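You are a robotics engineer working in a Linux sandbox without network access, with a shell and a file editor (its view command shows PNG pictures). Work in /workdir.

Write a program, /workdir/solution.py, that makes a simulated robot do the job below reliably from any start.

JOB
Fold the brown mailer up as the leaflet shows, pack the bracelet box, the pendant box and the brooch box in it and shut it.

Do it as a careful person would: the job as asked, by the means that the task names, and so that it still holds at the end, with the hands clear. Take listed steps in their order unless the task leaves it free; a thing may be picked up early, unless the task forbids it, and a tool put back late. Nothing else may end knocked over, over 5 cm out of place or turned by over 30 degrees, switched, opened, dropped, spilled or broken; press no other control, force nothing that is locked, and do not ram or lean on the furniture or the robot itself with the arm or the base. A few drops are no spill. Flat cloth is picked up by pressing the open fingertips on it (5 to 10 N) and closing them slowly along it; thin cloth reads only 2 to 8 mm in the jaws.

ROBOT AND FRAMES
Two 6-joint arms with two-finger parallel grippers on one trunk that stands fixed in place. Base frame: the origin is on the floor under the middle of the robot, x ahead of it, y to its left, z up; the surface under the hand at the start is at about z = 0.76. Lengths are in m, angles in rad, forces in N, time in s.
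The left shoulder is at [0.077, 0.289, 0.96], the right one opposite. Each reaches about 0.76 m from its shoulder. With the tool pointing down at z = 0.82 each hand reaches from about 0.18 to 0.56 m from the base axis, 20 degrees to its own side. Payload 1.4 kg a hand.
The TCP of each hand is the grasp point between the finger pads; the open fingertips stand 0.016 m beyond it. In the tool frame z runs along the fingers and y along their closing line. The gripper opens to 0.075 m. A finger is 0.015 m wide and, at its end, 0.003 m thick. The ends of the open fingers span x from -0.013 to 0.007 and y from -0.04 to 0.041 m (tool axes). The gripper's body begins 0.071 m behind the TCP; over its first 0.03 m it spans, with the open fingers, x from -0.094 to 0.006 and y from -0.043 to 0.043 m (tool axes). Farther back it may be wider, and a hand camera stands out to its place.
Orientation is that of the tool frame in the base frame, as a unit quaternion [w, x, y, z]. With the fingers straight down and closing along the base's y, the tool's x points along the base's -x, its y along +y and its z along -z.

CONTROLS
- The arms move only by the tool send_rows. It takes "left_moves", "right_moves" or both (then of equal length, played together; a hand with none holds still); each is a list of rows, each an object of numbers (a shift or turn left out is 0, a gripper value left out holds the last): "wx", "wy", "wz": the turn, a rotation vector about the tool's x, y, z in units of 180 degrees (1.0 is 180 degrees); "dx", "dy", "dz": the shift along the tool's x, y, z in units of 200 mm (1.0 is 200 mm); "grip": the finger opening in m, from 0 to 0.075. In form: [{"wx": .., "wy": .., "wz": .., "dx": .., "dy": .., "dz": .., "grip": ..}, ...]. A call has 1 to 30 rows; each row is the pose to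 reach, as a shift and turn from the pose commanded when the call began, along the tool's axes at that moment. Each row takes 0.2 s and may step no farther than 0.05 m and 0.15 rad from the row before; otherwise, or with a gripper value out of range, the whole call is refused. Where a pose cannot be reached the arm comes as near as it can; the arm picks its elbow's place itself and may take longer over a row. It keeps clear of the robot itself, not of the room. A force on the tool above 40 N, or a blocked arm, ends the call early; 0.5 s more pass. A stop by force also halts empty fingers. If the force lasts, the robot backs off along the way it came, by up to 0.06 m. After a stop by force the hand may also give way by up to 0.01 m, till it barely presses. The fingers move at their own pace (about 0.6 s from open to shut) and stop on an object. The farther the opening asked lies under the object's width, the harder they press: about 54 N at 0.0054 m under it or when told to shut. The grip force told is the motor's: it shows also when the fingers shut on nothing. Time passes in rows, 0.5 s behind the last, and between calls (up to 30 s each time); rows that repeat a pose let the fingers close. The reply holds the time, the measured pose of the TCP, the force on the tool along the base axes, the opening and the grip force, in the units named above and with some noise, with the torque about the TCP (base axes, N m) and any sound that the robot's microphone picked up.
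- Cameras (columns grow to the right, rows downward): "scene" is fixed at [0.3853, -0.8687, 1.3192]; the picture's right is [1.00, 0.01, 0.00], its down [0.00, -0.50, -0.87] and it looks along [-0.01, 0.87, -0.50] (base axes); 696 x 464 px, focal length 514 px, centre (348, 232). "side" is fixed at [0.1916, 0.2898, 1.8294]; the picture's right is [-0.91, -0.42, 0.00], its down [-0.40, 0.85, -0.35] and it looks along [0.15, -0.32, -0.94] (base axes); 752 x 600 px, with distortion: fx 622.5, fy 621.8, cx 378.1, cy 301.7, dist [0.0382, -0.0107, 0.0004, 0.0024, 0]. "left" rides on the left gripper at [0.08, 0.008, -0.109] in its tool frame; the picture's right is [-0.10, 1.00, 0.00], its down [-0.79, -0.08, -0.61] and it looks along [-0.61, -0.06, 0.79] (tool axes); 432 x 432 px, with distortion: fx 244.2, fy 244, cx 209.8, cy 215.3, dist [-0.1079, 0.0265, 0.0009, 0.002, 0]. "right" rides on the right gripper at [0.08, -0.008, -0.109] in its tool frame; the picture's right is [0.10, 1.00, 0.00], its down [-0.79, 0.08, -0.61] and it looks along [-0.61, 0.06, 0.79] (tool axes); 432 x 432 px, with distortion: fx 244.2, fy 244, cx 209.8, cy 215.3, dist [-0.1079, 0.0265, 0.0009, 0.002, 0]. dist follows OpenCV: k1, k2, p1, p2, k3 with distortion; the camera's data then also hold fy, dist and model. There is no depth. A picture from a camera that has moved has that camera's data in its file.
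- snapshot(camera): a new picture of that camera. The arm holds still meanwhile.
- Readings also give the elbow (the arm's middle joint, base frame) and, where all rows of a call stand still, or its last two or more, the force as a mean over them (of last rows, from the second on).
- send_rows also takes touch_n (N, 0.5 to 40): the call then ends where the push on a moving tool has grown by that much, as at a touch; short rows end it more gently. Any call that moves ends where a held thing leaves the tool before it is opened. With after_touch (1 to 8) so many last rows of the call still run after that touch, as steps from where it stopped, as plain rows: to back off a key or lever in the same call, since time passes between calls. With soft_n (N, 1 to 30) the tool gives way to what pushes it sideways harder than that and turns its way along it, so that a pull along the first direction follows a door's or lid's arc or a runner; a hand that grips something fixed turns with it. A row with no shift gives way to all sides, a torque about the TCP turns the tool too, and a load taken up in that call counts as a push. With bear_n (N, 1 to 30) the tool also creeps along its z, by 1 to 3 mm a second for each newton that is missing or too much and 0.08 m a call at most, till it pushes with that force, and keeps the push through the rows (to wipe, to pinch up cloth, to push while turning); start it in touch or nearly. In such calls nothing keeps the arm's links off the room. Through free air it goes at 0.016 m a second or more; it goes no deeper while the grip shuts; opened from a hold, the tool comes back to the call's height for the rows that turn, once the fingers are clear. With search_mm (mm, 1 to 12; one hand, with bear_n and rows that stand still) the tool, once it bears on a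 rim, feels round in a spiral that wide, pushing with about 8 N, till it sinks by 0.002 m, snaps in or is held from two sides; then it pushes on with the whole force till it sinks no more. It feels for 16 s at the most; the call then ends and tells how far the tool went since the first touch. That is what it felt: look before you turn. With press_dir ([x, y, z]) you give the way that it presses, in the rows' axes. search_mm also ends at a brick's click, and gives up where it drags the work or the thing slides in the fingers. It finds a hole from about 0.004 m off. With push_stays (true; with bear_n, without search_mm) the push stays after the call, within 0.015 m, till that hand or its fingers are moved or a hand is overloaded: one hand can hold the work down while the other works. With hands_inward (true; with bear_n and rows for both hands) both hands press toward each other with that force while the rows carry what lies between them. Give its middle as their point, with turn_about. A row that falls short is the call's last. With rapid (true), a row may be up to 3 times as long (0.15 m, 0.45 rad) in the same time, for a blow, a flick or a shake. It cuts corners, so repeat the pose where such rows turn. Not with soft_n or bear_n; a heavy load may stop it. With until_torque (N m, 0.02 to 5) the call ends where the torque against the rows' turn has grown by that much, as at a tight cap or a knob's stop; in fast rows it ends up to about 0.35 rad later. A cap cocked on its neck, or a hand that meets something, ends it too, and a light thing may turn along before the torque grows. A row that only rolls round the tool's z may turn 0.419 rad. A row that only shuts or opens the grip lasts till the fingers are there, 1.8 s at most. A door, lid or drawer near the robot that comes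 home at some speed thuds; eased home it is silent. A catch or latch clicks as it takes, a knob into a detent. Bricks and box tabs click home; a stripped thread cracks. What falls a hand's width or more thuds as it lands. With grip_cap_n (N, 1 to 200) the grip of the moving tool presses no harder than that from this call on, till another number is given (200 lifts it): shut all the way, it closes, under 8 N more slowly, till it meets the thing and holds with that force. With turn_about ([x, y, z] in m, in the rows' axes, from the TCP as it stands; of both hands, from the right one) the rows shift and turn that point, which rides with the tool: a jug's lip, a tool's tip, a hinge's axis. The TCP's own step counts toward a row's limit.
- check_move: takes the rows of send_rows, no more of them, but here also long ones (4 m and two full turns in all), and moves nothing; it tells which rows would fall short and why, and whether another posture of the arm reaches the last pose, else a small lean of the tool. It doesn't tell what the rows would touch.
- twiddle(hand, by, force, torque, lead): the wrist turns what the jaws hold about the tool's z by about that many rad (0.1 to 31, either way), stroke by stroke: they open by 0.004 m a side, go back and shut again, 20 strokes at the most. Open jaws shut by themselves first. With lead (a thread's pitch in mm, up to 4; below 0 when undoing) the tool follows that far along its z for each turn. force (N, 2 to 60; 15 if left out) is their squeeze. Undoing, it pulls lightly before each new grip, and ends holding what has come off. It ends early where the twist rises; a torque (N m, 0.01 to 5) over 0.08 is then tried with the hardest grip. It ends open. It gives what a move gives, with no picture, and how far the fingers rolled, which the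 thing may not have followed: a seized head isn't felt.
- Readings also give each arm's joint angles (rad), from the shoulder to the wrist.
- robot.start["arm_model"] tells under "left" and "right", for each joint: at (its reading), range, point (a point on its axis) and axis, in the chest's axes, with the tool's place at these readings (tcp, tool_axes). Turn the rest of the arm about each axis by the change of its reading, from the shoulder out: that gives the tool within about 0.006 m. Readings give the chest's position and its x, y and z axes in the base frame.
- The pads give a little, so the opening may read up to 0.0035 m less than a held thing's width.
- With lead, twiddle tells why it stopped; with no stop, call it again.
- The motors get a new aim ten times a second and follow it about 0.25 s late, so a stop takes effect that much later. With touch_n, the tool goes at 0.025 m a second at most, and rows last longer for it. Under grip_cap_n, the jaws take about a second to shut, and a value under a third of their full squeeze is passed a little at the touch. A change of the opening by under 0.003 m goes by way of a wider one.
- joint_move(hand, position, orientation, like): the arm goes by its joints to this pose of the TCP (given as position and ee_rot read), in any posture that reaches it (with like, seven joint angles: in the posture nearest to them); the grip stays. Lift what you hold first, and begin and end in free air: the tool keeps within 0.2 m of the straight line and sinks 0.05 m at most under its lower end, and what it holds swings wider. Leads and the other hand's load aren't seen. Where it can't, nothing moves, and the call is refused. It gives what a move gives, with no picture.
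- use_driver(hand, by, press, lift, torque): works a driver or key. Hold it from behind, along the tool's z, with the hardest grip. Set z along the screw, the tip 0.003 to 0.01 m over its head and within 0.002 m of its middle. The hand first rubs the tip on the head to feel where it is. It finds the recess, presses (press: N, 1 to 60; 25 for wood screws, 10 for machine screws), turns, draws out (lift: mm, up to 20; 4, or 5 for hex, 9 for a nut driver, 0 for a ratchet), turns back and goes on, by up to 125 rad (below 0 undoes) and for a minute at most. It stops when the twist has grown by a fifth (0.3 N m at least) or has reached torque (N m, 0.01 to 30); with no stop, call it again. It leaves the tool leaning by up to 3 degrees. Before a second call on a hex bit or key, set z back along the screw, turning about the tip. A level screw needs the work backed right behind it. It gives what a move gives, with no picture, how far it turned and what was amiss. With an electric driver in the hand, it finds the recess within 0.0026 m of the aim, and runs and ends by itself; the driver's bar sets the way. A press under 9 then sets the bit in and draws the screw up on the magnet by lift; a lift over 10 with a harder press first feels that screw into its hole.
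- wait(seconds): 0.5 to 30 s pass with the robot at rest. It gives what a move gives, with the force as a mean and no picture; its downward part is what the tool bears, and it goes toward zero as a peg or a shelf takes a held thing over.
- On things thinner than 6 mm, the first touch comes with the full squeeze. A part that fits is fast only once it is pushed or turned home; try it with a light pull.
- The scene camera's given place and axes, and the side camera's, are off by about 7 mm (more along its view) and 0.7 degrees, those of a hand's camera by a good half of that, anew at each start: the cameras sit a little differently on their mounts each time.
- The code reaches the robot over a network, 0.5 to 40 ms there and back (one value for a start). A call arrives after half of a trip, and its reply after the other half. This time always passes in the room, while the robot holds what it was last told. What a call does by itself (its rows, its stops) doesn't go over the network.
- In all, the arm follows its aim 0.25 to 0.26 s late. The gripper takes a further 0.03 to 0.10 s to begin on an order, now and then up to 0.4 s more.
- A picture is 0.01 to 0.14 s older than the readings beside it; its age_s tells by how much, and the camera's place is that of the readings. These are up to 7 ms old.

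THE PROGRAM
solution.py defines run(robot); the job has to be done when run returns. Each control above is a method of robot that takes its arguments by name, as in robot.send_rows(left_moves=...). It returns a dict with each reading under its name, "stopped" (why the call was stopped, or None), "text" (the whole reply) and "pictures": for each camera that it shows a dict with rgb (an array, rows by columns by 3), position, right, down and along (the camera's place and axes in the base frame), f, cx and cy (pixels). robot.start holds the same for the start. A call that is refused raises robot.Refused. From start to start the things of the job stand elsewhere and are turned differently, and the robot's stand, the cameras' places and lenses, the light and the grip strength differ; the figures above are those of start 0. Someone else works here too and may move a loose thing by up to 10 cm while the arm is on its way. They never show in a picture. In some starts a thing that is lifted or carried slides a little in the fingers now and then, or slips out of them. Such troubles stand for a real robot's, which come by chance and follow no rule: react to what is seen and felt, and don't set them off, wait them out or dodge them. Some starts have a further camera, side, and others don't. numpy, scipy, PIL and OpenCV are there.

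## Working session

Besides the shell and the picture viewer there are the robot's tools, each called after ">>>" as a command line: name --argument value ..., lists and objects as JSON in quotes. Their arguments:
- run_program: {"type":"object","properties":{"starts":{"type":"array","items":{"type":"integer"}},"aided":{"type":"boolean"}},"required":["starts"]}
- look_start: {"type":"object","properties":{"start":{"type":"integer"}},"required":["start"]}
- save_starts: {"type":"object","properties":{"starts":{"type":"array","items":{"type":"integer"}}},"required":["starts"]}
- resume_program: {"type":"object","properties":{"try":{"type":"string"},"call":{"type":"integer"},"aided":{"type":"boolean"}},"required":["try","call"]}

Start 0 reads:
clock: 0.0
left_position: [0.3197, 0.099, 0.9717]
left_ee_rot: [0.002, 0.002, 1.0, 0.0]
left_force: [0.0, 0.1, -0.2]
left_wrist_torque: [0.03, 0.02, 0.0]
left_opening: 0.0749
left_grip_force: 0.1
left_joint angles: [0.586, 0.353, 0.0, 1.442, 1.344, 1.573, 0.583]
left_elbow: [0.153, 0.238, 1.2081]
right_position: [0.2797, -0.1824, 1.0078]
right_ee_rot: [0.001, -0.001, 1.0, 0.003]
right_force: [0.4, 0.4, -0.3]
right_wrist_torque: [0.03, 0.02, -0.02]
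right_opening: 0.0749
right_grip_force: 0.0
right_joint angles: [0.417, 0.065, 0.0, 1.649, 1.426, 1.567, 0.415]
right_elbow: [0.0941, -0.2852, 1.2229]
chest position: [0.0002, -0.0, 0.96]
chest axes: [[1.0, -0.0002, 0.0], [0.0002, 1.0, 0.0], [0.0, 0.0, 1.0]]
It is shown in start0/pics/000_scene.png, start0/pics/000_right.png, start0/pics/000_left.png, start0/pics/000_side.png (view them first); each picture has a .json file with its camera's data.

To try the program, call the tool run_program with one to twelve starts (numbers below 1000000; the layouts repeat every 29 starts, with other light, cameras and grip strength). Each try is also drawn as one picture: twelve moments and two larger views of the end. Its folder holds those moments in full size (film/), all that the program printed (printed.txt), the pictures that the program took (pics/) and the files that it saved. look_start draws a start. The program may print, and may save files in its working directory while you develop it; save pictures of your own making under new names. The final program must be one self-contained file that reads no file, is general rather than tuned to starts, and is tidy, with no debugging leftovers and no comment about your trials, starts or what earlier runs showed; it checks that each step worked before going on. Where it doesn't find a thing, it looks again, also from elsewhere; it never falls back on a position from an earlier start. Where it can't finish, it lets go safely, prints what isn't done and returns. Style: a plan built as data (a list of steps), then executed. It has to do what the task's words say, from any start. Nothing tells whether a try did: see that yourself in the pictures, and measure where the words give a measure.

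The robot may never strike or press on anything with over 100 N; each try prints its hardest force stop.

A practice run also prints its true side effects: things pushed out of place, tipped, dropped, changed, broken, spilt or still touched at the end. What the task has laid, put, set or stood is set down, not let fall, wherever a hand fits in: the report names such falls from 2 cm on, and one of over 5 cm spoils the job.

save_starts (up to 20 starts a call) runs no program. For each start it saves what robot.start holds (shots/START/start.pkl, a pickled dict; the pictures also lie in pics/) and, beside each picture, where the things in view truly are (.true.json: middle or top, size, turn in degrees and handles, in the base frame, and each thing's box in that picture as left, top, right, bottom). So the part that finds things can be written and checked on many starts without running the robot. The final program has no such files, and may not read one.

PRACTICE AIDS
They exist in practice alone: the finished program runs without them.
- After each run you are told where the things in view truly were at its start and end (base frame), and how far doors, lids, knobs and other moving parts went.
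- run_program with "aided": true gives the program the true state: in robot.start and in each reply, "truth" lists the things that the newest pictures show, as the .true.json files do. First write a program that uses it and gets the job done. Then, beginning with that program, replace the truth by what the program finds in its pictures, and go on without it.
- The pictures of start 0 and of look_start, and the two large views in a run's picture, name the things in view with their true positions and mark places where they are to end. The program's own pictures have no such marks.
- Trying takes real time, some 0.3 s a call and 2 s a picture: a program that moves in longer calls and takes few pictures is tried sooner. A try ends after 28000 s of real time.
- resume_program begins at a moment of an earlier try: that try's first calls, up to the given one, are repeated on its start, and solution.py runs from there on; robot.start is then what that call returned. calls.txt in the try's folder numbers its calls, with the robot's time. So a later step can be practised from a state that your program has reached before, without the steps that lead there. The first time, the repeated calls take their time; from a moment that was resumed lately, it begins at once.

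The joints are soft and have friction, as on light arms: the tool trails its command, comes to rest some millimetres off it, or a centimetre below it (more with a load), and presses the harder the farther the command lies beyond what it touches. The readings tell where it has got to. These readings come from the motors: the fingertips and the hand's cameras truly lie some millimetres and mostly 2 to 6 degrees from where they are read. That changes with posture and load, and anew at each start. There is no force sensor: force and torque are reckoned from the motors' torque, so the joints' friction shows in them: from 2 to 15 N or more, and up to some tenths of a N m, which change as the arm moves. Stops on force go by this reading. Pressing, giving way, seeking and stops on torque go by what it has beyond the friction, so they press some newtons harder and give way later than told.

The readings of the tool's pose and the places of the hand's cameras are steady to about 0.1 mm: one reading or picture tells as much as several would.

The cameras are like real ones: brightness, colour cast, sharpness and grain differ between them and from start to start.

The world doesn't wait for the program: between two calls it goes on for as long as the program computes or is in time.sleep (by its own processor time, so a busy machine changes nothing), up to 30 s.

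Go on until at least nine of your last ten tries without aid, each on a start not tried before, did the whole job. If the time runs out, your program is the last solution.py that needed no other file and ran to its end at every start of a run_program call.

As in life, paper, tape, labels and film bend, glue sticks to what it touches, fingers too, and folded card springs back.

```bash
cd /workdir && ls -laR . | head -60 && nproc && free -g && python3 -c "import numpy, scipy, cv2, sys; print(sys.version, numpy.__version__, scipy.__version__, cv2.__version__)"
```

```text
.:
total 16
drwxr-xr-x  4 agent agent 4096 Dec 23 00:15 .
drwxr-xr-x 22 root  root  4096 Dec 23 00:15 ..
drwxr-xr-x  2 agent agent 4096 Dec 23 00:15 pics
drwxr-xr-x  3 agent agent 4096 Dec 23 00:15 start0

./pics:
total 8
drwxr-xr-x 2 agent agent 4096 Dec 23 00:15 .
drwxr-xr-x 4 agent agent 4096 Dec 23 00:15 ..

./start0:
total 12
drwxr-xr-x 3 agent agent 4096 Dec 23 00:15 .
drwxr-xr-x 4 agent agent 4096 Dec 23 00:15 ..
drwxr-xr-x 2 agent agent 4096 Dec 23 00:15 pics

./start0/pics:
total 1664
drwxr-xr-x 2 agent agent   4096 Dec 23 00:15 .
drwxr-xr-x 3 agent agent   4096 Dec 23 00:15 ..
-rw-r--r-- 1 agent agent    277 Jan  1  1970 000_left.json
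-rw-r--r-- 1 agent agent 308818 Jan  1  1970 000_left.png
-rw-r--r-- 1 agent agent    275 Jan  1  1970 000_right.json
-rw-r--r-- 1 agent agent 247626 Jan  1  1970 000_right.png
-rw-r--r-- 1 agent agent    194 Jan  1  1970 000_scene.json
-rw-r--r-- 1 agent agent 491927 Jan  1  1970 000_scene.png
-rw-r--r-- 1 agent agent    277 Jan  1  1970 000_side.json
-rw-r--r-- 1 agent agent 618629 Jan  1  1970 000_side.png
2
               total        used        free      shared  buff/cache   available
Mem:               3           0           3           0           0           3
Swap:              0           0           0
3.13.15 (main, Aug  5 2026, 12:25:43) [GCC 15.3.0] 2.3.5 1.16.1 4.12.0
```

View /workdir/start0/pics/000_scene.png

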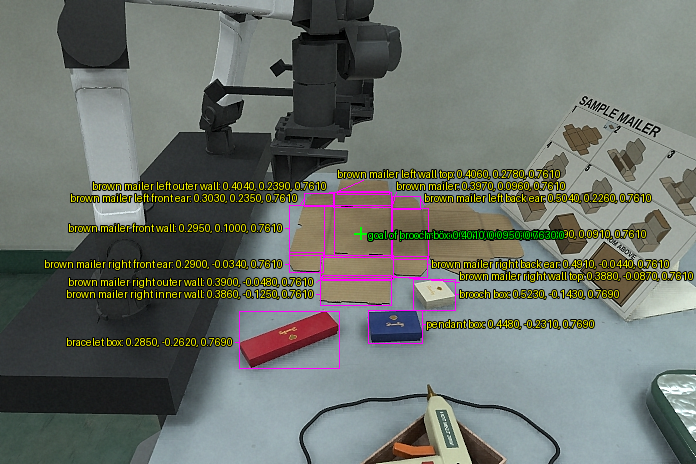

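View /workdir/start0/pics/000_side.png

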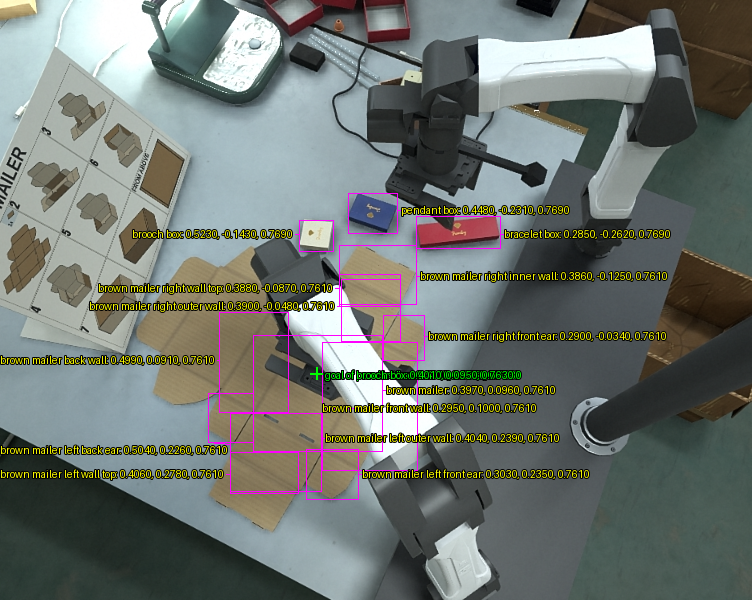

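View /workdir/start0/pics/000_left.png

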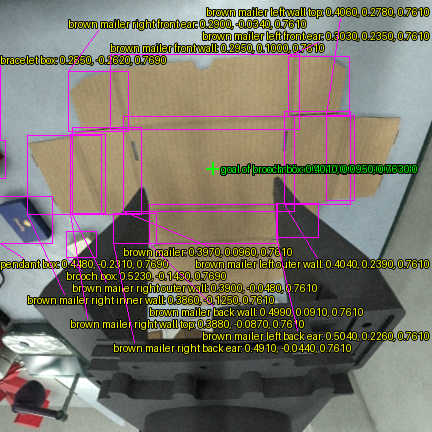

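View /workdir/start0/pics/000_right.png

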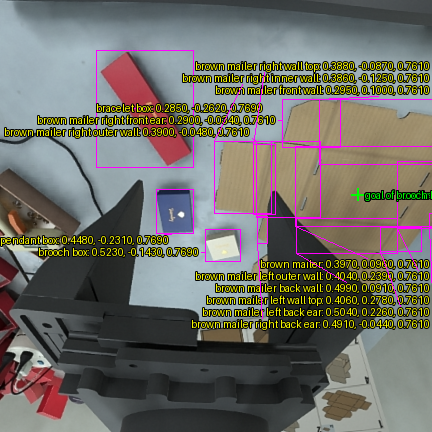

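>>> save_starts --starts '[0,1,2,3,4,5,6,7,8,9,10,11,12,13,14]'

```text
shots/0: start.pkl, pics/000_scene.true.json, pics/000_right.true.json, pics/000_left.true.json, pics/000_side.true.json
shots/1: start.pkl, pics/000_scene.true.json, pics/000_right.true.json, pics/000_left.true.json, pics/000_side.true.json
shots/2: start.pkl, pics/000_scene.true.json, pics/000_right.true.json, pics/000_left.true.json, pics/000_side.true.json
shots/3: start.pkl, pics/000_scene.true.json, pics/000_right.true.json, pics/000_left.true.json, pics/000_side.true.json
shots/4: start.pkl, pics/000_scene.true.json, pics/000_right.true.json, pics/000_left.true.json, pics/000_side.true.json
shots/5: start.pkl, pics/000_scene.true.json, pics/000_right.true.json, pics/000_left.true.json, pics/000_side.true.json
shots/6: start.pkl, pics/000_scene.true.json, pics/000_right.true.json, pics/000_left.true.json, pics/000_side.true.json
shots/7: start.pkl, pics/000_scene.true.json, pics/000_right.true.json, pics/000_left.true.json, pics/000_side.true.json
shots/8: start.pkl, pics/000_scene.true.json, pics/000_right.true.json, pics/000_left.true.json, pics/000_side.true.json
shots/9: start.pkl, pics/000_scene.true.json, pics/000_right.true.json, pics/000_left.true.json, pics/000_side.true.json
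shots/10: start.pkl, pics/000_scene.true.json, pics/000_right.true.json, pics/000_left.true.json, pics/000_side.true.json
shots/11: start.pkl, pics/000_scene.true.json, pics/000_right.true.json, pics/000_left.true.json, pics/000_side.true.json
shots/12: start.pkl, pics/000_scene.true.json, pics/000_right.true.json, pics/000_left.true.json, pics/000_side.true.json
shots/13: start.pkl, pics/000_scene.true.json, pics/000_right.true.json, pics/000_left.true.json, pics/000_side.true.json
shots/14: start.pkl, pics/000_scene.true.json, pics/000_right.true.json, pics/000_left.true.json, pics/000_side.true.json
```

```bash
cd /workdir && cat start0/pics/*.json; ls -R shots | head -40
```

```text
{"position": [0.2399, 0.1054, 1.0812], "right": [0.1008, 0.9949, -0.0001], "down": [0.7832, -0.0793, 0.6168], "along": [0.6136, -0.0622, -0.7872], "f": 244.2, "cx": 209.8, "cy": 215.3, "fy": 244.0, "dist": [-0.1079, 0.0265, 0.0009, 0.002, 0], "model": "radial", "age_s": 0.013}{"position": [0.1993, -0.1907, 1.1171], "right": [-0.0981, 0.9952, 0.0041], "down": [0.7847, 0.0748, 0.6153], "along": [0.612, 0.0636, -0.7882], "f": 244.2, "cx": 209.8, "cy": 215.3, "fy": 244.0, "dist": [-0.1079, 0.0265, 0.0009, 0.002, 0], "model": "radial", "age_s": 0.025}{"position": [0.3853, -0.8687, 1.3192], "right": [1.0, 0.0099, 0.0], "down": [0.0049, -0.4967, -0.8679], "along": [-0.0086, 0.8679, -0.4967], "f": 514.2, "cx": 348.0, "cy": 232.0, "age_s": 0.03}{"position": [0.1916, 0.2898, 1.8294], "right": [-0.9052, -0.4249, 0.0], "down": [-0.3977, 0.8472, -0.3522], "along": [0.1497, -0.3188, -0.9359], "f": 622.5, "cx": 378.1, "cy": 301.7, "fy": 621.8, "dist": [0.0382, -0.0107, 0.0004, 0.0024, 0], "model": "radial", "age_s": 0.033}shots:
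0
1
10
11
12
13
14
2
3
4
5
6
7
8
9

shots/0:
pics
start.pkl

shots/0/pics:
000_left.json
000_left.png
000_left.true.json
000_right.json
000_right.png
000_right.true.json
000_scene.json
000_scene.png
000_scene.true.json
000_side.json
000_side.png
000_side.true.json

shots/1:
pics
start.pkl

shots/1/pics:
```

>>> save_starts --starts '[15,16,17,18,19,20,21,22,23,24,25,26,27,28]'

```text
shots/15: start.pkl, pics/000_scene.true.json, pics/000_right.true.json, pics/000_left.true.json, pics/000_side.true.json
shots/16: start.pkl, pics/000_scene.true.json, pics/000_right.true.json, pics/000_left.true.json, pics/000_side.true.json
shots/17: start.pkl, pics/000_scene.true.json, pics/000_right.true.json, pics/000_left.true.json, pics/000_side.true.json
shots/18: start.pkl, pics/000_scene.true.json, pics/000_right.true.json, pics/000_left.true.json, pics/000_side.true.json
shots/19: start.pkl, pics/000_scene.true.json, pics/000_right.true.json, pics/000_left.true.json, pics/000_side.true.json
shots/20: start.pkl, pics/000_scene.true.json, pics/000_right.true.json, pics/000_left.true.json, pics/000_side.true.json
shots/21: start.pkl, pics/000_scene.true.json, pics/000_right.true.json, pics/000_left.true.json, pics/000_side.true.json
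shots/22: start.pkl, pics/000_scene.true.json, pics/000_right.true.json, pics/000_left.true.json, pics/000_side.true.json
shots/23: start.pkl, pics/000_scene.true.json, pics/000_right.true.json, pics/000_left.true.json, pics/000_side.true.json
shots/24: start.pkl, pics/000_scene.true.json, pics/000_right.true.json, pics/000_left.true.json, pics/000_side.true.json
shots/25: start.pkl, pics/000_scene.true.json, pics/000_right.true.json, pics/000_left.true.json, pics/000_side.true.json
shots/26: start.pkl, pics/000_scene.true.json, pics/000_right.true.json, pics/000_left.true.json, pics/000_side.true.json
shots/27: start.pkl, pics/000_scene.true.json, pics/000_right.true.json, pics/000_left.true.json, pics/000_side.true.json
shots/28: start.pkl, pics/000_scene.true.json, pics/000_right.true.json, pics/000_left.true.json, pics/000_side.true.json
```

```bash
cd /workdir && python3 -c "
import pickle, json, numpy as np
d=pickle.load(open('shots/0/start.pkl','rb'))
for k,v in d.items():
    if k=='pictures':
        for c,p in v.items(): print(c,{a:(b if a!='rgb' else b.shape) for a,b in p.items()})
    else: print(k, v)
"; cat shots/0/pics/000_scene.true.json; echo; cat shots/0/pics/000_side.true.json
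```

```text
stopped None
text clock: 0.0
left_position: [0.3197, 0.099, 0.9717]
left_ee_rot: [0.002, 0.002, 1.0, 0.0]
left_force: [0.0, 0.1, -0.2]
left_wrist_torque: [0.03, 0.02, 0.0]
left_opening: 0.0749
left_grip_force: 0.1
left_joint angles: [0.586, 0.353, 0.0, 1.442, 1.344, 1.573, 0.583]
left_elbow: [0.153, 0.238, 1.2081]
right_position: [0.2797, -0.1824, 1.0078]
right_ee_rot: [0.001, -0.001, 1.0, 0.003]
right_force: [0.4, 0.4, -0.3]
right_wrist_torque: [0.03, 0.02, -0.02]
right_opening: 0.0749
right_grip_force: 0.0
right_joint angles: [0.417, 0.065, 0.0, 1.649, 1.426, 1.567, 0.415]
right_elbow: [0.0941, -0.2852, 1.2229]
chest position: [0.0002, -0.0, 0.96]
chest axes: [[1.0, -0.0002, 0.0], [0.0002, 1.0, 0.0], [0.0, 0.0, 1.0]]
clock 0.0
left_position [0.3197, 0.099, 0.9717]
left_ee_rot [0.002, 0.002, 1.0, 0.0]
left_force [0.0, 0.1, -0.2]
left_wrist_torque [0.03, 0.02, 0.0]
left_opening 0.0749
left_grip_force 0.1
left_joint angles [0.586, 0.353, 0.0, 1.442, 1.344, 1.573, 0.583]
left_elbow [0.153, 0.238, 1.2081]
right_position [0.2797, -0.1824, 1.0078]
right_ee_rot [0.001, -0.001, 1.0, 0.003]
right_force [0.4, 0.4, -0.3]
right_wrist_torque [0.03, 0.02, -0.02]
right_opening 0.0749
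right_grip_force 0.0
right_joint angles [0.417, 0.065, 0.0, 1.649, 1.426, 1.567, 0.415]
right_elbow [0.0941, -0.2852, 1.2229]
chest position [0.0002, -0.0, 0.96]
chest axes [[1.0, -0.0002, 0.0], [0.0002, 1.0, 0.0], [0.0, 0.0, 1.0]]
scene {'position': array([ 0.3853, -0.8687,  1.3192]), 'right': array([1.    , 0.0099, 0.    ]), 'down': array([ 0.0049, -0.4967, -0.8679]), 'along': array([-0.0086,  0.8679, -0.4967]), 'f': 514.2, 'cx': 348.0, 'cy': 232.0, 'age_s': 0.03, 'rgb': (464, 696, 3)}
right {'position': array([ 0.1993, -0.1907,  1.1171]), 'right': array([-0.0981,  0.9952,  0.0041]), 'down': array([0.7847, 0.0748, 0.6153]), 'along': array([ 0.612 ,  0.0636, -0.7882]), 'f': 244.2, 'cx': 209.8, 'cy': 215.3, 'fy': 244.0, 'dist': array([-0.1079,  0.0265,  0.0009,  0.002 ,  0.    ]), 'model': 'radial', 'age_s': 0.025, 'rgb': (432, 432, 3)}
left {'position': array([0.2399, 0.1054, 1.0812]), 'right': array([ 1.008e-01,  9.949e-01, -1.000e-04]), 'down': array([ 0.7832, -0.0793,  0.6168]), 'along': array([ 0.6136, -0.0622, -0.7872]), 'f': 244.2, 'cx': 209.8, 'cy': 215.3, 'fy': 244.0, 'dist': array([-0.1079,  0.0265,  0.0009,  0.002 ,  0.    ]), 'model': 'radial', 'age_s': 0.013, 'rgb': (432, 432, 3)}
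side {'position': array([0.1916, 0.2898, 1.8294]), 'right': array([-0.9052, -0.4249,  0.    ]), 'down': array([-0.3977,  0.8472, -0.3522]), 'along': array([ 0.1497, -0.3188, -0.9359]), 'f': 622.5, 'cx': 378.1, 'cy': 301.7, 'fy': 621.8, 'dist': array([ 0.0382, -0.0107,  0.0004,  0.0024,  0.    ]), 'model': 'radial', 'age_s': 0.033, 'rgb': (600, 752, 3)}
arm_model {'left': {'at': [0.58573, 0.35273, 0.0, 1.44094, 1.34443, 1.57289, 0.58259], 'range': [[-2.58309, 3.01942], [-1.53589, 2.05949], [0.0, 0.0], [0.03491, 3.05433], [-1.53589, 1.53589], [0.03491, 3.10669], [-2.05949, 2.05949]], 'point': [[0.06, 0.3, -0.0409], [0.0767, 0.2889, 0.0], [0.0767, 0.2889, 0.0], [0.1527, 0.2385, 0.2477], [0.3628, 0.0991, 0.2521], [0.396, 0.0771, 0.1782], [0.3632, 0.099, 0.1428]], 'axis': [[0.0, 0.0, -1.0], [0.5528, 0.8333, 0.0], [0.0, 0.0, 0.0], [0.5528, 0.8333, 0.0], [0.5528, 0.8333, 0.0], [0.8333, -0.5528, 0.0034], [-0.0041, 0.0001, 1.0]], 'slides': [False, False, False, False, False, False, False], 'tcp': [0.3197, 0.0991, 0.0116], 'tool_axes': [[-1.0, 0.003, -0.0041], [0.003, 1.0, -0.0001], [0.0041, -0.0001, -1.0]]}, 'right': {'at': [0.41661, 0.0644, 0.0, 1.64846, 1.42541, 1.56678, 0.41539], 'range': [[-2.58309, 3.01942], [-1.53589, 2.05949], [0.0, 0.0], [0.03491, 3.05433], [-1.53589, 1.53589], [0.03491, 3.10669], [-2.05949, 2.05949]], 'point': [[0.06, -0.3, -0.0409], [0.0783, -0.2919, 0.0], [0.0783, -0.2919, 0.0], [0.0938, -0.285, 0.2635], [0.3234, -0.1834, 0.2881], [0.3597, -0.1674, 0.2143], [0.3237, -0.1832, 0.1788]], 'axis': [[0.0, 0.0, 1.0], [-0.4047, 0.9145, 0.0], [0.0, 0.0, 0.0], [-0.4047, 0.9145, 0.0], [-0.4047, 0.9145, 0.0], [-0.9144, -0.4047, -0.0033], [0.0014, 0.005, -1.0]], 'slides': [False, False, False, False, False, False, False], 'tcp': [0.2798, -0.1826, 0.0478], 'tool_axes':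 [[-1.0, -0.0013, -0.0014], [-0.0013, 1.0, 0.0049], [0.0014, 0.005, -1.0]]}}
{"time_s": 0.0, "things": [{"name": "brown mailer", "centre": [0.397, 0.096, 0.761], "size": [0.216, 0.133, 0.003], "yaw": -93.0, "tilt": 0, "foot_top_z": [0.76, 0.763], "box": [324, 205, 392, 257]}, {"name": "bracelet box", "centre": [0.285, -0.262, 0.769], "size": [0.15, 0.042, 0.019], "yaw": -148.0, "tilt": 0, "foot_top_z": [0.76, 0.779], "box": [239, 311, 339, 368]}, {"name": "brown mailer inside", "top": [0.401, 0.095, 0.763], "size": [0.172, 0.106], "yaw": -93.0}, {"name": "pendant box", "centre": [0.448, -0.231, 0.769], "size": [0.08, 0.054, 0.019], "yaw": 4.0, "tilt": 0, "foot_top_z": [0.76, 0.779], "box": [368, 310, 422, 343]}, {"name": "brooch box", "centre": [0.523, -0.143, 0.769], "size": [0.054, 0.054, 0.019], "yaw": -72.0, "tilt": 0, "foot_top_z": [0.76, 0.779], "box": [413, 279, 455, 310]}, {"name": "brown mailer front wall", "centre": [0.295, 0.1, 0.761], "moves": "turns", "axis": [0.05, 1.0, 0.0], "pivot": [0.331, 0.099, 0.761], "now": 0.0, "shut_open": [90.0, 0.0], "box": [289, 205, 334, 255]}, {"name": "brown mailer left front ear", "centre": [0.303, 0.235, 0.761], "handles": [[0.308, 0.259, 0.761]], "moves": "turns", "axis": [1.0, -0.05, 0.0], "pivot": [0.3, 0.205, 0.761], "now": -0.0, "shut_open": [90.0, 0.0], "box": [304, 193, 334, 206]}, {"name": "brown mailer right front ear", "centre": [0.29, -0.034, 0.761], "handles": [[0.293, -0.059, 0.761]], "moves": "turns", "axis": [-1.0, 0.05, 0.0], "pivot": [0.289, -0.004, 0.761], "now": -0.0, "shut_open": [90.0, 0.0], "box": [289, 252, 323, 272]}, {"name": "brown mailer left outer wall", "centre": [0.404, 0.239, 0.761], "moves": "turns", "axis": [1.0, -0.05, 0.0], "pivot": [0.402, 0.204, 0.761], "now": 0.0, "shut_open": [90.0, 0.0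], "box": [333, 192, 391, 207]}, {"name": "brown mailer right outer wall", "centre": [0.39, -0.048, 0.761], "moves": "turns", "axis": [-1.0, 0.05, 0.0], "pivot": [0.392, -0.013, 0.761], "now": 0.0, "shut_open": [90.0, 0.0], "box": [320, 255, 393, 279]}, {"name": "brown mailer right inner wall", "centre": [0.386, -0.125, 0.761], "handles": [[0.385, -0.153, 0.761]], "moves": "turns", "axis": [-1.0, 0.05, 0.0], "pivot": [0.388, -0.09, 0.761], "now": 0.0, "shut_open": [90.0, 0.0], "box": [320, 277, 391, 305]}, {"name": "brown mailer back wall", "centre": [0.499, 0.091, 0.761], "moves": "turns", "axis": [-0.05, -1.0, 0.0], "pivot": [0.464, 0.092, 0.761], "now": -0.0, "shut_open": [90.0, 0.0], "box": [391, 208, 428, 259]}, {"name": "brown mailer left wall top", "centre": [0.406, 0.278, 0.761], "moves": "turns", "axis": [1.0, -0.05, 0.0], "pivot": [0.406, 0.275, 0.761], "now": 0.0, "shut_open": [90.0, 0.0], "box": [337, 191, 389, 194]}, {"name": "brown mailer right wall top", "centre": [0.388, -0.087, 0.761], "moves": "turns", "axis": [-1.0, 0.05, 0.0], "pivot": [0.388, -0.084, 0.761], "now": 0.0, "shut_open": [90.0, 0.0], "box": [322, 275, 391, 280]}, {"name": "brown mailer left back ear", "centre": [0.504, 0.226, 0.761], "handles": [[0.501, 0.25, 0.761]], "moves": "turns", "axis": [1.0, -0.05, 0.0], "pivot": [0.505, 0.195, 0.761], "now": 0.0, "shut_open": [90.0, 0.0], "box": [392, 196, 420, 209]}, {"name": "brown mailer right back ear", "centre": [0.491, -0.044, 0.761], "handles": [[0.486, -0.068, 0.761]], "moves": "turns", "axis": [-1.0, 0.05, 0.0], "pivot": [0.495, -0.014, 0.761], "now": 0.0, "shut_open": [90.0, 0.0], "box": [393, 256, 427, 277]}]}
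{"time_s": 0.0, "things": [{"name": "brown mailer", "centre": [0.397, 0.096, 0.761], "size": [0.216, 0.133, 0.003], "yaw": -93.0, "tilt": 0, "foot_top_z": [0.76, 0.763], "box": [253, 335, 382, 451]}, {"name": "bracelet box", "centre": [0.285, -0.262, 0.769], "size": [0.15, 0.042, 0.019], "yaw": -148.0, "tilt": 0, "foot_top_z": [0.76, 0.779], "box": [416, 216, 500, 248]}, {"name": "brown mailer inside", "top": [0.401, 0.095, 0.763], "size": [0.172, 0.106], "yaw": -93.0}, {"name": "pendant box", "centre": [0.448, -0.231, 0.769], "size": [0.08, 0.054, 0.019], "yaw": 4.0, "tilt": 0, "foot_top_z": [0.76, 0.779], "box": [348, 193, 397, 233]}, {"name": "brooch box", "centre": [0.523, -0.143, 0.769], "size": [0.054, 0.054, 0.019], "yaw": -72.0, "tilt": 0, "foot_top_z": [0.76, 0.779], "box": [299, 220, 333, 251]}, {"name": "brown mailer front wall", "centre": [0.295, 0.1, 0.761], "moves": "turns", "axis": [0.05, 1.0, 0.0], "pivot": [0.331, 0.099, 0.761], "now": 0.0, "shut_open": [90.0, 0.0], "box": [322, 342, 417, 470]}, {"name": "brown mailer left front ear", "centre": [0.303, 0.235, 0.761], "handles": [[0.308, 0.259, 0.761]], "moves": "turns", "axis": [1.0, -0.05, 0.0], "pivot": [0.3, 0.205, 0.761], "now": -0.0, "shut_open": [90.0, 0.0], "box": [306, 449, 358, 499]}, {"name": "brown mailer right front ear", "centre": [0.29, -0.034, 0.761], "handles": [[0.293, -0.059, 0.761]], "moves": "turns", "axis": [-1.0, 0.05, 0.0], "pivot": [0.289, -0.004, 0.761], "now": -0.0, "shut_open": [90.0, 0.0], "box": [383, 315, 424, 360]}, {"name": "brown mailer left outer wall", "centre": [0.404, 0.239, 0.761], "moves": "turns", "axis": [1.0, -0.05, 0.0], "pivot": [0.402, 0.204, 0.761], "now": 0.0, "shut_open": [90.0, 0.0], "box": [230, 413, 321, 491]}, {"name": "brown mailer right outer wall", "centre":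 [0.39, -0.048, 0.761], "moves": "turns", "axis": [-1.0, 0.05, 0.0], "pivot": [0.392, -0.013, 0.761], "now": 0.0, "shut_open": [90.0, 0.0], "box": [341, 279, 400, 341]}, {"name": "brown mailer right inner wall", "centre": [0.386, -0.125, 0.761], "handles": [[0.385, -0.153, 0.761]], "moves": "turns", "axis": [-1.0, 0.05, 0.0], "pivot": [0.388, -0.09, 0.761], "now": 0.0, "shut_open": [90.0, 0.0], "box": [339, 245, 416, 304]}, {"name": "brown mailer back wall", "centre": [0.499, 0.091, 0.761], "moves": "turns", "axis": [-0.05, -1.0, 0.0], "pivot": [0.464, 0.092, 0.761], "now": -0.0, "shut_open": [90.0, 0.0], "box": [219, 312, 288, 412]}, {"name": "brown mailer left wall top", "centre": [0.406, 0.278, 0.761], "moves": "turns", "axis": [1.0, -0.05, 0.0], "pivot": [0.406, 0.275, 0.761], "now": 0.0, "shut_open": [90.0, 0.0], "box": [230, 452, 298, 493]}, {"name": "brown mailer right wall top", "centre": [0.388, -0.087, 0.761], "moves": "turns", "axis": [-1.0, 0.05, 0.0], "pivot": [0.388, -0.084, 0.761], "now": 0.0, "shut_open": [90.0, 0.0], "box": [339, 274, 400, 306]}, {"name": "brown mailer left back ear", "centre": [0.504, 0.226, 0.761], "handles": [[0.501, 0.25, 0.761]], "moves": "turns", "axis": [1.0, -0.05, 0.0], "pivot": [0.505, 0.195, 0.761], "now": 0.0, "shut_open": [90.0, 0.0], "box": [208, 393, 253, 442]}, {"name": "brown mailer right back ear", "centre": [0.491, -0.044, 0.761], "handles": [[0.486, -0.068, 0.761]], "moves": "turns", "axis": [-1.0, 0.05, 0.0], "pivot": [0.495, -0.014, 0.761], "now": 0.0, "shut_open": [90.0, 0.0]}]}
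```

```bash
cd /workdir && python3 -c "
import pickle, json, numpy as np, glob
names=set()
for s in range(29):
    T={}
    for f in glob.glob(f'shots/{s}/pics/*.true.json'):
        for t in json.load(open(f))['things']: T[t['name']]=t
    names|=set(T)
    d=pickle.load(open(f'shots/{s}/start.pkl','rb'))
    print(s, list(d['pictures']), d['left_position'], d['right_position'], d['chest position'])
    for n in ['brown mailer','brown mailer inside','bracelet box','pendant box','brooch box']:
        t=T.get(n)
        if t: print('   ',n,t.get('centre',t.get('top')),t['size'],t['yaw'])
print(names)
"
```

```text
0 ['scene', 'right', 'left', 'side'] [0.3197, 0.099, 0.9717] [0.2797, -0.1824, 1.0078] [0.0002, -0.0, 0.96]
    brown mailer [0.397, 0.096, 0.761] [0.216, 0.133, 0.003] -93.0
    brown mailer inside [0.401, 0.095, 0.763] [0.172, 0.106] -93.0
    bracelet box [0.285, -0.262, 0.769] [0.15, 0.042, 0.019] -148.0
    pendant box [0.448, -0.231, 0.769] [0.08, 0.054, 0.019] 4.0
    brooch box [0.523, -0.143, 0.769] [0.054, 0.054, 0.019] -72.0
1 ['scene', 'right', 'left', 'side'] [0.3178, 0.102, 0.9718] [0.3356, -0.2077, 0.9717] [0.0, -0.0001, 0.9602]
    brown mailer [0.326, 0.099, 0.761] [0.216, 0.133, 0.003] -75.0
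    brown mailer inside [0.329, 0.1, 0.763] [0.172, 0.106] -75.0
    bracelet box [0.277, -0.234, 0.769] [0.15, 0.042, 0.019] -69.0
    pendant box [0.542, -0.219, 0.769] [0.08, 0.054, 0.019] 166.0
    brooch box [0.622, -0.07, 0.769] [0.054, 0.054, 0.019] -65.0
2 ['scene', 'right', 'left', 'side'] [0.3134, 0.1155, 0.9716] [0.3043, -0.1376, 0.9719] [-0.0001, 0.0, 0.96]
    brown mailer [0.461, 0.121, 0.761] [0.216, 0.133, 0.003] -61.0
    brown mailer inside [0.465, 0.123, 0.763] [0.172, 0.106] -61.0
    bracelet box [0.416, -0.166, 0.769] [0.15, 0.042, 0.019] -141.0
    pendant box [0.664, -0.203, 0.769] [0.08, 0.054, 0.019] -51.0
    brooch box [0.714, -0.074, 0.769] [0.054, 0.054, 0.019] 179.0
3 ['scene', 'right', 'left', 'side'] [0.2655, 0.0633, 0.9717] [0.3242, -0.2256, 1.012] [-0.0, 0.0, 0.96]
    brown mailer [0.369, 0.126, 0.761] [0.216, 0.133, 0.003] -90.0
    brown mailer inside [0.373, 0.126, 0.763] [0.172, 0.106] -90.0
    bracelet box [0.253, -0.237, 0.769] [0.15, 0.042, 0.019] 164.0
    pendant box [0.504, -0.268, 0.769] [0.08, 0.054, 0.019] 0.0
    brooch box [0.415, -0.192, 0.769] [0.054, 0.054, 0.019] 176.0
4 ['scene', 'right', 'left', 'side'] [0.3015, 0.1469, 0.9718] [0.311, -0.1212, 0.9719] [-0.0, 0.0001, 0.96]
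    brown mailer [0.279, 0.186, 0.761] [0.216, 0.133, 0.003] -91.0
    brown mailer inside [0.283, 0.186, 0.763] [0.172, 0.106] -91.0
    bracelet box [0.299, -0.135, 0.769] [0.15, 0.042, 0.019] 169.0
    pendant box [0.472, -0.121, 0.769] [0.08, 0.054, 0.019] 177.0
    brooch box [0.317, -0.227, 0.769] [0.054, 0.054, 0.019] -91.0
5 ['scene', 'right', 'left', 'side'] [0.2644, 0.0719, 0.9718] [0.2889, -0.1654, 1.0131] [-0.0001, 0.0001, 0.96]
    brown mailer [0.383, 0.129, 0.761] [0.216, 0.133, 0.003] -98.0
    brown mailer inside [0.387, 0.128, 0.763] [0.172, 0.106] -98.0
    bracelet box [0.332, -0.202, 0.769] [0.15, 0.042, 0.019] 156.0
    pendant box [0.534, -0.173, 0.769] [0.08, 0.054, 0.019] -10.0
    brooch box [0.64, -0.115, 0.769] [0.054, 0.054, 0.019] -15.0
6 ['scene', 'right', 'left', 'side'] [0.2699, 0.0471, 0.9717] [0.3175, -0.2345, 1.0214] [-0.0, 0.0001, 0.96]
    brown mailer [0.375, 0.072, 0.761] [0.216, 0.133, 0.003] -73.0
    brown mailer inside [0.379, 0.073, 0.763] [0.172, 0.106] -73.0
    bracelet box [0.347, -0.279, 0.769] [0.15, 0.042, 0.019] -66.0
    pendant box [0.569, -0.27, 0.769] [0.08, 0.054, 0.019] -27.0
    brooch box [0.655, -0.147, 0.769] [0.054, 0.054, 0.019] 137.0
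7 ['scene', 'right', 'left', 'side'] [0.2726, 0.0225, 0.9718] [0.2067, -0.5094, 1.0141] [0.0, -0.0001, 0.9601]
    brown mailer [0.423, 0.034, 0.761] [0.216, 0.133, 0.003] -109.0
    brown mailer inside [0.427, 0.033, 0.763] [0.172, 0.106] -109.0
    bracelet box [0.39, -0.381, 0.769] [0.15, 0.042, 0.019] -99.0
    pendant box [0.591, -0.266, 0.769] [0.08, 0.054, 0.019] 63.0
    brooch box [0.476, -0.246, 0.769] [0.054, 0.054, 0.019] 68.0
8 ['scene', 'right', 'left', 'side'] [0.3079, 0.1296, 0.9715] [0.3416, -0.1968, 0.9719] [0.0002, 0.0, 0.96]
    brown mailer [0.359, 0.173, 0.761] [0.216, 0.133, 0.003] -84.0
    brown mailer inside [0.363, 0.173, 0.763] [0.172, 0.106] -84.0
    bracelet box [0.369, -0.268, 0.769] [0.15, 0.042, 0.019] -116.0
    pendant box [0.484, -0.264, 0.769] [0.08, 0.054, 0.019] -85.0
    brooch box [0.666, -0.13, 0.769] [0.054, 0.054, 0.019] -105.0
9 ['scene', 'right', 'left', 'side'] [0.3017, 0.1428, 0.9718] [0.264, -0.0683, 0.9717] [-0.0, 0.0001, 0.9601]
    brown mailer [0.294, 0.19, 0.761] [0.216, 0.133, 0.003] -86.0
    brown mailer inside [0.298, 0.19, 0.763] [0.172, 0.106] -86.0
    bracelet box [0.321, -0.153, 0.769] [0.15, 0.042, 0.019] -149.0
    pendant box [0.542, -0.093, 0.769] [0.08, 0.054, 0.019] 111.0
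    brooch box [0.537, 0.009, 0.769] [0.054, 0.054, 0.019] -27.0
10 ['scene', 'right', 'left', 'side'] [0.3073, 0.1313, 0.9717] [0.2997, -0.1471, 0.9717] [-0.0, 0.0002, 0.9601]
    brown mailer [0.388, 0.163, 0.761] [0.216, 0.133, 0.003] -64.0
    brown mailer inside [0.392, 0.165, 0.763] [0.172, 0.106] -64.0
    bracelet box [0.306, -0.15, 0.769] [0.15, 0.042, 0.019] 144.0
    pendant box [0.476, -0.173, 0.769] [0.08, 0.054, 0.019] -97.0
    brooch box [0.612, -0.091, 0.769] [0.054, 0.054, 0.019] 83.0
11 ['scene', 'right', 'left', 'side'] [0.3124, 0.1208, 0.9718] [0.2509, -0.4726, 0.9711] [0.0, 0.0001, 0.9599]
    brown mailer [0.388, 0.13, 0.761] [0.216, 0.133, 0.003] -93.0
    brown mailer inside [0.392, 0.13, 0.763] [0.172, 0.106] -93.0
    bracelet box [0.313, -0.217, 0.769] [0.15, 0.042, 0.019] -14.0
    pendant box [0.56, -0.208, 0.769] [0.08, 0.054, 0.019] 164.0
    brooch box [0.514, -0.111, 0.769] [0.054, 0.054, 0.019] 17.0
12 ['scene', 'right', 'left', 'side'] [0.3095, 0.1261, 0.9718] [0.3077, -0.1314, 0.9718] [-0.0, 0.0001, 0.9599]
    brown mailer [0.434, 0.144, 0.761] [0.216, 0.133, 0.003] -91.0
    brown mailer inside [0.438, 0.144, 0.763] [0.172, 0.106] -91.0
    bracelet box [0.386, -0.273, 0.769] [0.15, 0.042, 0.019] -25.0
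    pendant box [0.545, -0.133, 0.769] [0.08, 0.054, 0.019] -148.0
    brooch box [0.679, -0.099, 0.769] [0.054, 0.054, 0.019] 42.0
13 ['scene', 'right', 'left', 'side'] [0.3433, 0.1959, 0.9717] [0.2628, -0.4554, 1.0098] [-0.0001, -0.0, 0.96]
    brown mailer [0.358, 0.175, 0.761] [0.216, 0.133, 0.003] -82.0
    brown mailer inside [0.362, 0.176, 0.763] [0.172, 0.106] -82.0
    bracelet box [0.376, -0.179, 0.769] [0.15, 0.042, 0.019] -116.0
    pendant box [0.534, -0.211, 0.769] [0.08, 0.054, 0.019] -164.0
    brooch box [0.612, -0.078, 0.769] [0.054, 0.054, 0.019] -154.0
14 ['scene', 'right', 'left', 'side'] [0.2664, 0.0629, 0.9715] [0.3013, -0.143, 0.9716] [0.0, -0.0001, 0.9602]
    brown mailer [0.409, 0.1, 0.761] [0.216, 0.133, 0.003] -107.0
    brown mailer inside [0.413, 0.098, 0.763] [0.172, 0.106] -107.0
    bracelet box [0.433, -0.267, 0.769] [0.15, 0.042, 0.019] -108.0
    pendant box [0.613, -0.197, 0.769] [0.08, 0.054, 0.019] 84.0
    brooch box [0.736, -0.108, 0.769] [0.054, 0.054, 0.019] 119.0
15 ['scene', 'right', 'left', 'side'] [0.3136, 0.3704, 0.9716] [0.3159, -0.3482, 0.9694] [0.0001, 0.0001, 0.9598]
    brown mailer [0.347, 0.391, 0.761] [0.216, 0.133, 0.003] -16.0
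    brown mailer inside [0.348, 0.395, 0.763] [0.172, 0.106] -16.0
    bracelet box [0.42, 0.087, 0.769] [0.15, 0.042, 0.019] -58.0
    pendant box [0.633, 0.147, 0.769] [0.08, 0.054, 0.019] -82.0
    brooch box [0.61, 0.493, 0.769] [0.054, 0.054, 0.019] -153.0
16 ['scene', 'right', 'left', 'side'] [0.2985, 0.1513, 1.0293] [0.2624, -0.4623, 0.9703] [0.0001, 0.0002, 0.9599]
    brown mailer [0.403, 0.167, 0.761] [0.216, 0.133, 0.003] -87.0
    brown mailer inside [0.407, 0.167, 0.763] [0.172, 0.106] -87.0
    bracelet box [0.458, -0.196, 0.769] [0.15, 0.042, 0.019] 158.0
    pendant box [0.615, -0.215, 0.769] [0.08, 0.054, 0.019] 154.0
    brooch box [0.654, -0.071, 0.769] [0.054, 0.054, 0.019] -132.0
17 ['scene', 'right', 'left', 'side'] [0.3064, 0.1297, 0.9719] [0.272, -0.4427, 0.9705] [0.0001, -0.0002, 0.9602]
    brown mailer [0.423, 0.232, 0.761] [0.216, 0.133, 0.003] -102.0
    brown mailer inside [0.427, 0.231, 0.763] [0.172, 0.106] -102.0
    bracelet box [0.359, -0.227, 0.769] [0.15, 0.042, 0.019] -11.0
    pendant box [0.516, -0.091, 0.769] [0.08, 0.054, 0.019] 2.0
    brooch box [0.612, -0.141, 0.769] [0.054, 0.054, 0.019] 0.0
18 ['scene', 'right', 'left', 'side'] [0.3075, 0.1329, 0.9715] [0.2485, -0.4753, 0.9705] [-0.0, -0.0, 0.96]
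    brown mailer [0.397, 0.134, 0.761] [0.216, 0.133, 0.003] -109.0
    brown mailer inside [0.401, 0.133, 0.763] [0.172, 0.106] -109.0
    bracelet box [0.361, -0.212, 0.769] [0.15, 0.042, 0.019] 162.0
    pendant box [0.542, -0.242, 0.769] [0.08, 0.054, 0.019] -51.0
    brooch box [0.648, -0.141, 0.769] [0.054, 0.054, 0.019] -9.0
19 ['scene', 'right', 'left', 'side'] [0.3194, 0.0948, 0.9721] [0.3208, -0.231, 1.026] [0.0001, -0.0001, 0.96]
    brown mailer [0.436, 0.08, 0.761] [0.216, 0.133, 0.003] -111.0
    brown mailer inside [0.44, 0.078, 0.763] [0.172, 0.106] -111.0
    bracelet box [0.301, -0.331, 0.769] [0.15, 0.042, 0.019] -58.0
    pendant box [0.608, -0.258, 0.769] [0.08, 0.054, 0.019] 40.0
    brooch box [0.478, -0.177, 0.769] [0.054, 0.054, 0.019] -15.0
20 ['scene', 'right', 'left', 'side'] [0.2998, 0.1462, 0.9718] [0.2711, -0.4471, 1.0238] [-0.0001, -0.0001, 0.96]
    brown mailer [0.343, 0.186, 0.761] [0.216, 0.133, 0.003] -111.0
    brown mailer inside [0.346, 0.185, 0.763] [0.172, 0.106] -111.0
    bracelet box [0.432, -0.206, 0.769] [0.15, 0.042, 0.019] 3.0
    pendant box [0.389, -0.08, 0.769] [0.08, 0.054, 0.019] -91.0
    brooch box [0.292, -0.125, 0.769] [0.054, 0.054, 0.019] -120.0
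21 ['scene', 'right', 'left', 'side'] [0.2644, 0.0677, 0.9729] [0.3278, -0.2189, 0.9728] [0.0001, -0.0001, 0.96]
    brown mailer [0.308, 0.11, 0.761] [0.216, 0.133, 0.003] -97.0
    brown mailer inside [0.312, 0.11, 0.763] [0.172, 0.106] -97.0
    bracelet box [0.254, -0.276, 0.769] [0.15, 0.042, 0.019] 13.0
    pendant box [0.405, -0.211, 0.769] [0.08, 0.054, 0.019] 36.0
    brooch box [0.535, -0.281, 0.769] [0.054, 0.054, 0.019] -47.0
22 ['scene', 'right', 'left', 'side'] [0.3052, 0.1348, 0.9718] [0.3163, -0.1048, 0.9723] [-0.0, 0.0, 0.9597]
    brown mailer [0.315, 0.166, 0.761] [0.216, 0.133, 0.003] -71.0
    brown mailer inside [0.318, 0.168, 0.763] [0.172, 0.106] -71.0
    bracelet box [0.309, -0.252, 0.769] [0.15, 0.042, 0.019] -154.0
    pendant box [0.566, -0.039, 0.769] [0.08, 0.054, 0.019] -122.0
    brooch box [0.56, -0.223, 0.769] [0.054, 0.054, 0.019] -144.0
23 ['scene', 'right', 'left', 'side'] [0.2737, 0.0127, 0.9716] [0.3267, -0.2844, 0.9715] [-0.0001, -0.0, 0.96]
    brown mailer [0.417, 0.034, 0.761] [0.216, 0.133, 0.003] -96.0
    brown mailer inside [0.421, 0.034, 0.763] [0.172, 0.106] -96.0
    bracelet box [0.24, -0.223, 0.769] [0.15, 0.042, 0.019] -83.0
    pendant box [0.395, -0.303, 0.769] [0.08, 0.054, 0.019] -104.0
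    brooch box [0.504, -0.256, 0.769] [0.054, 0.054, 0.019] -110.0
24 ['scene', 'right', 'left', 'side'] [0.2572, 0.0946, 1.012] [0.254, -0.1002, 1.0269] [-0.0001, 0.0, 0.9601]
    brown mailer [0.396, 0.149, 0.761] [0.216, 0.133, 0.003] -69.0
    brown mailer inside [0.399, 0.151, 0.763] [0.172, 0.106] -69.0
    bracelet box [0.24, -0.19, 0.769] [0.15, 0.042, 0.019] 79.0
    pendant box [0.34, -0.249, 0.769] [0.08, 0.054, 0.019] 52.0
    brooch box [0.554, -0.144, 0.769] [0.054, 0.054, 0.019] -35.0
25 ['scene', 'right', 'left', 'side'] [0.3146, 0.1116, 0.9929] [0.3132, -0.1182, 0.972] [-0.0001, -0.0001, 0.9601]
    brown mailer [0.344, 0.162, 0.761] [0.216, 0.133, 0.003] -94.0
    brown mailer inside [0.348, 0.162, 0.763] [0.172, 0.106] -94.0
    bracelet box [0.343, -0.247, 0.769] [0.15, 0.042, 0.019] 120.0
    pendant box [0.469, -0.247, 0.769] [0.08, 0.054, 0.019] 3.0
    brooch box [0.485, -0.064, 0.769] [0.054, 0.054, 0.019] 46.0
26 ['scene', 'right', 'left', 'side'] [0.269, 0.0559, 0.9697] [0.3294, -0.2169, 0.9718] [-0.0001, -0.0001, 0.96]
    brown mailer [0.362, 0.115, 0.761] [0.216, 0.133, 0.003] -92.0
    brown mailer inside [0.366, 0.115, 0.763] [0.172, 0.106] -92.0
    bracelet box [0.378, -0.278, 0.769] [0.15, 0.042, 0.019] 106.0
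    pendant box [0.571, -0.132, 0.769] [0.08, 0.054, 0.019] -118.0
    brooch box [0.675, -0.184, 0.769] [0.054, 0.054, 0.019] -37.0
27 ['scene', 'right', 'left', 'side'] [0.3141, 0.1101, 0.9719] [0.2952, -0.1566, 1.0065] [0.0002, -0.0001, 0.9599]
    brown mailer [0.421, 0.142, 0.761] [0.216, 0.133, 0.003] -94.0
    brown mailer inside [0.425, 0.142, 0.763] [0.172, 0.106] -94.0
    bracelet box [0.236, -0.221, 0.769] [0.15, 0.042, 0.019] -96.0
    pendant box [0.34, -0.196, 0.769] [0.08, 0.054, 0.019] -116.0
    brooch box [0.554, -0.189, 0.769] [0.054, 0.054, 0.019] -12.0
28 ['scene', 'right', 'left', 'side'] [0.2675, 0.0523, 0.9723] [0.3349, -0.2099, 0.9716] [0.0001, -0.0, 0.9602]
    brown mailer [0.403, 0.072, 0.761] [0.216, 0.133, 0.003] -84.0
    brown mailer inside [0.407, 0.073, 0.763] [0.172, 0.106] -84.0
    bracelet box [0.328, -0.269, 0.769] [0.15, 0.042, 0.019] -70.0
    pendant box [0.602, -0.285, 0.769] [0.08, 0.054, 0.019] 157.0
    brooch box [0.596, -0.166, 0.769] [0.054, 0.054, 0.019] 43.0
{'brown mailer right wall top', 'brown mailer right outer wall', 'brown mailer left back ear', 'brown mailer front wall', 'brooch box', 'phone', 'earbud case', 'brown mailer left wall top', 'brown mailer left outer wall', 'brown mailer right inner wall', 'brown mailer right lid wing', 'earbud case lid', 'brown mailer', 'brown mailer left front ear', 'bracelet box', 'brown mailer lid', 'brown mailer back wall', 'glue gun trigger', 'glue gun power key', 'brown mailer left inner wall', 'brown mailer inside', 'pendant box', 'brown mailer right front ear', 'brown mailer right back ear'}
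```

```bash
cd /workdir && mkdir -p tmp && python3 -c "
import cv2,numpy as np
a=cv2.imread('shots/0/pics/000_scene.png'); b=cv2.imread('shots/0/pics/000_side.png')
cv2.imwrite('tmp/a.png',cv2.resize(a[80:400,230:696],None,fx=3,fy=3,interpolation=cv2.INTER_CUBIC))
cv2.imwrite('tmp/b.png',cv2.resize(cv2.rotate(b[30:400,0:220],cv2.ROTATE_90_CLOCKWISE),None,fx=4,fy=4,interpolation=cv2.INTER_CUBIC))
c=cv2.imread('shots/0/pics/000_left.png')
cv2.imwrite('tmp/c.png',cv2.resize(c,None,fx=2.5,fy=2.5,interpolation=cv2.INTER_CUBIC))
"
```

```text
(no output)
```

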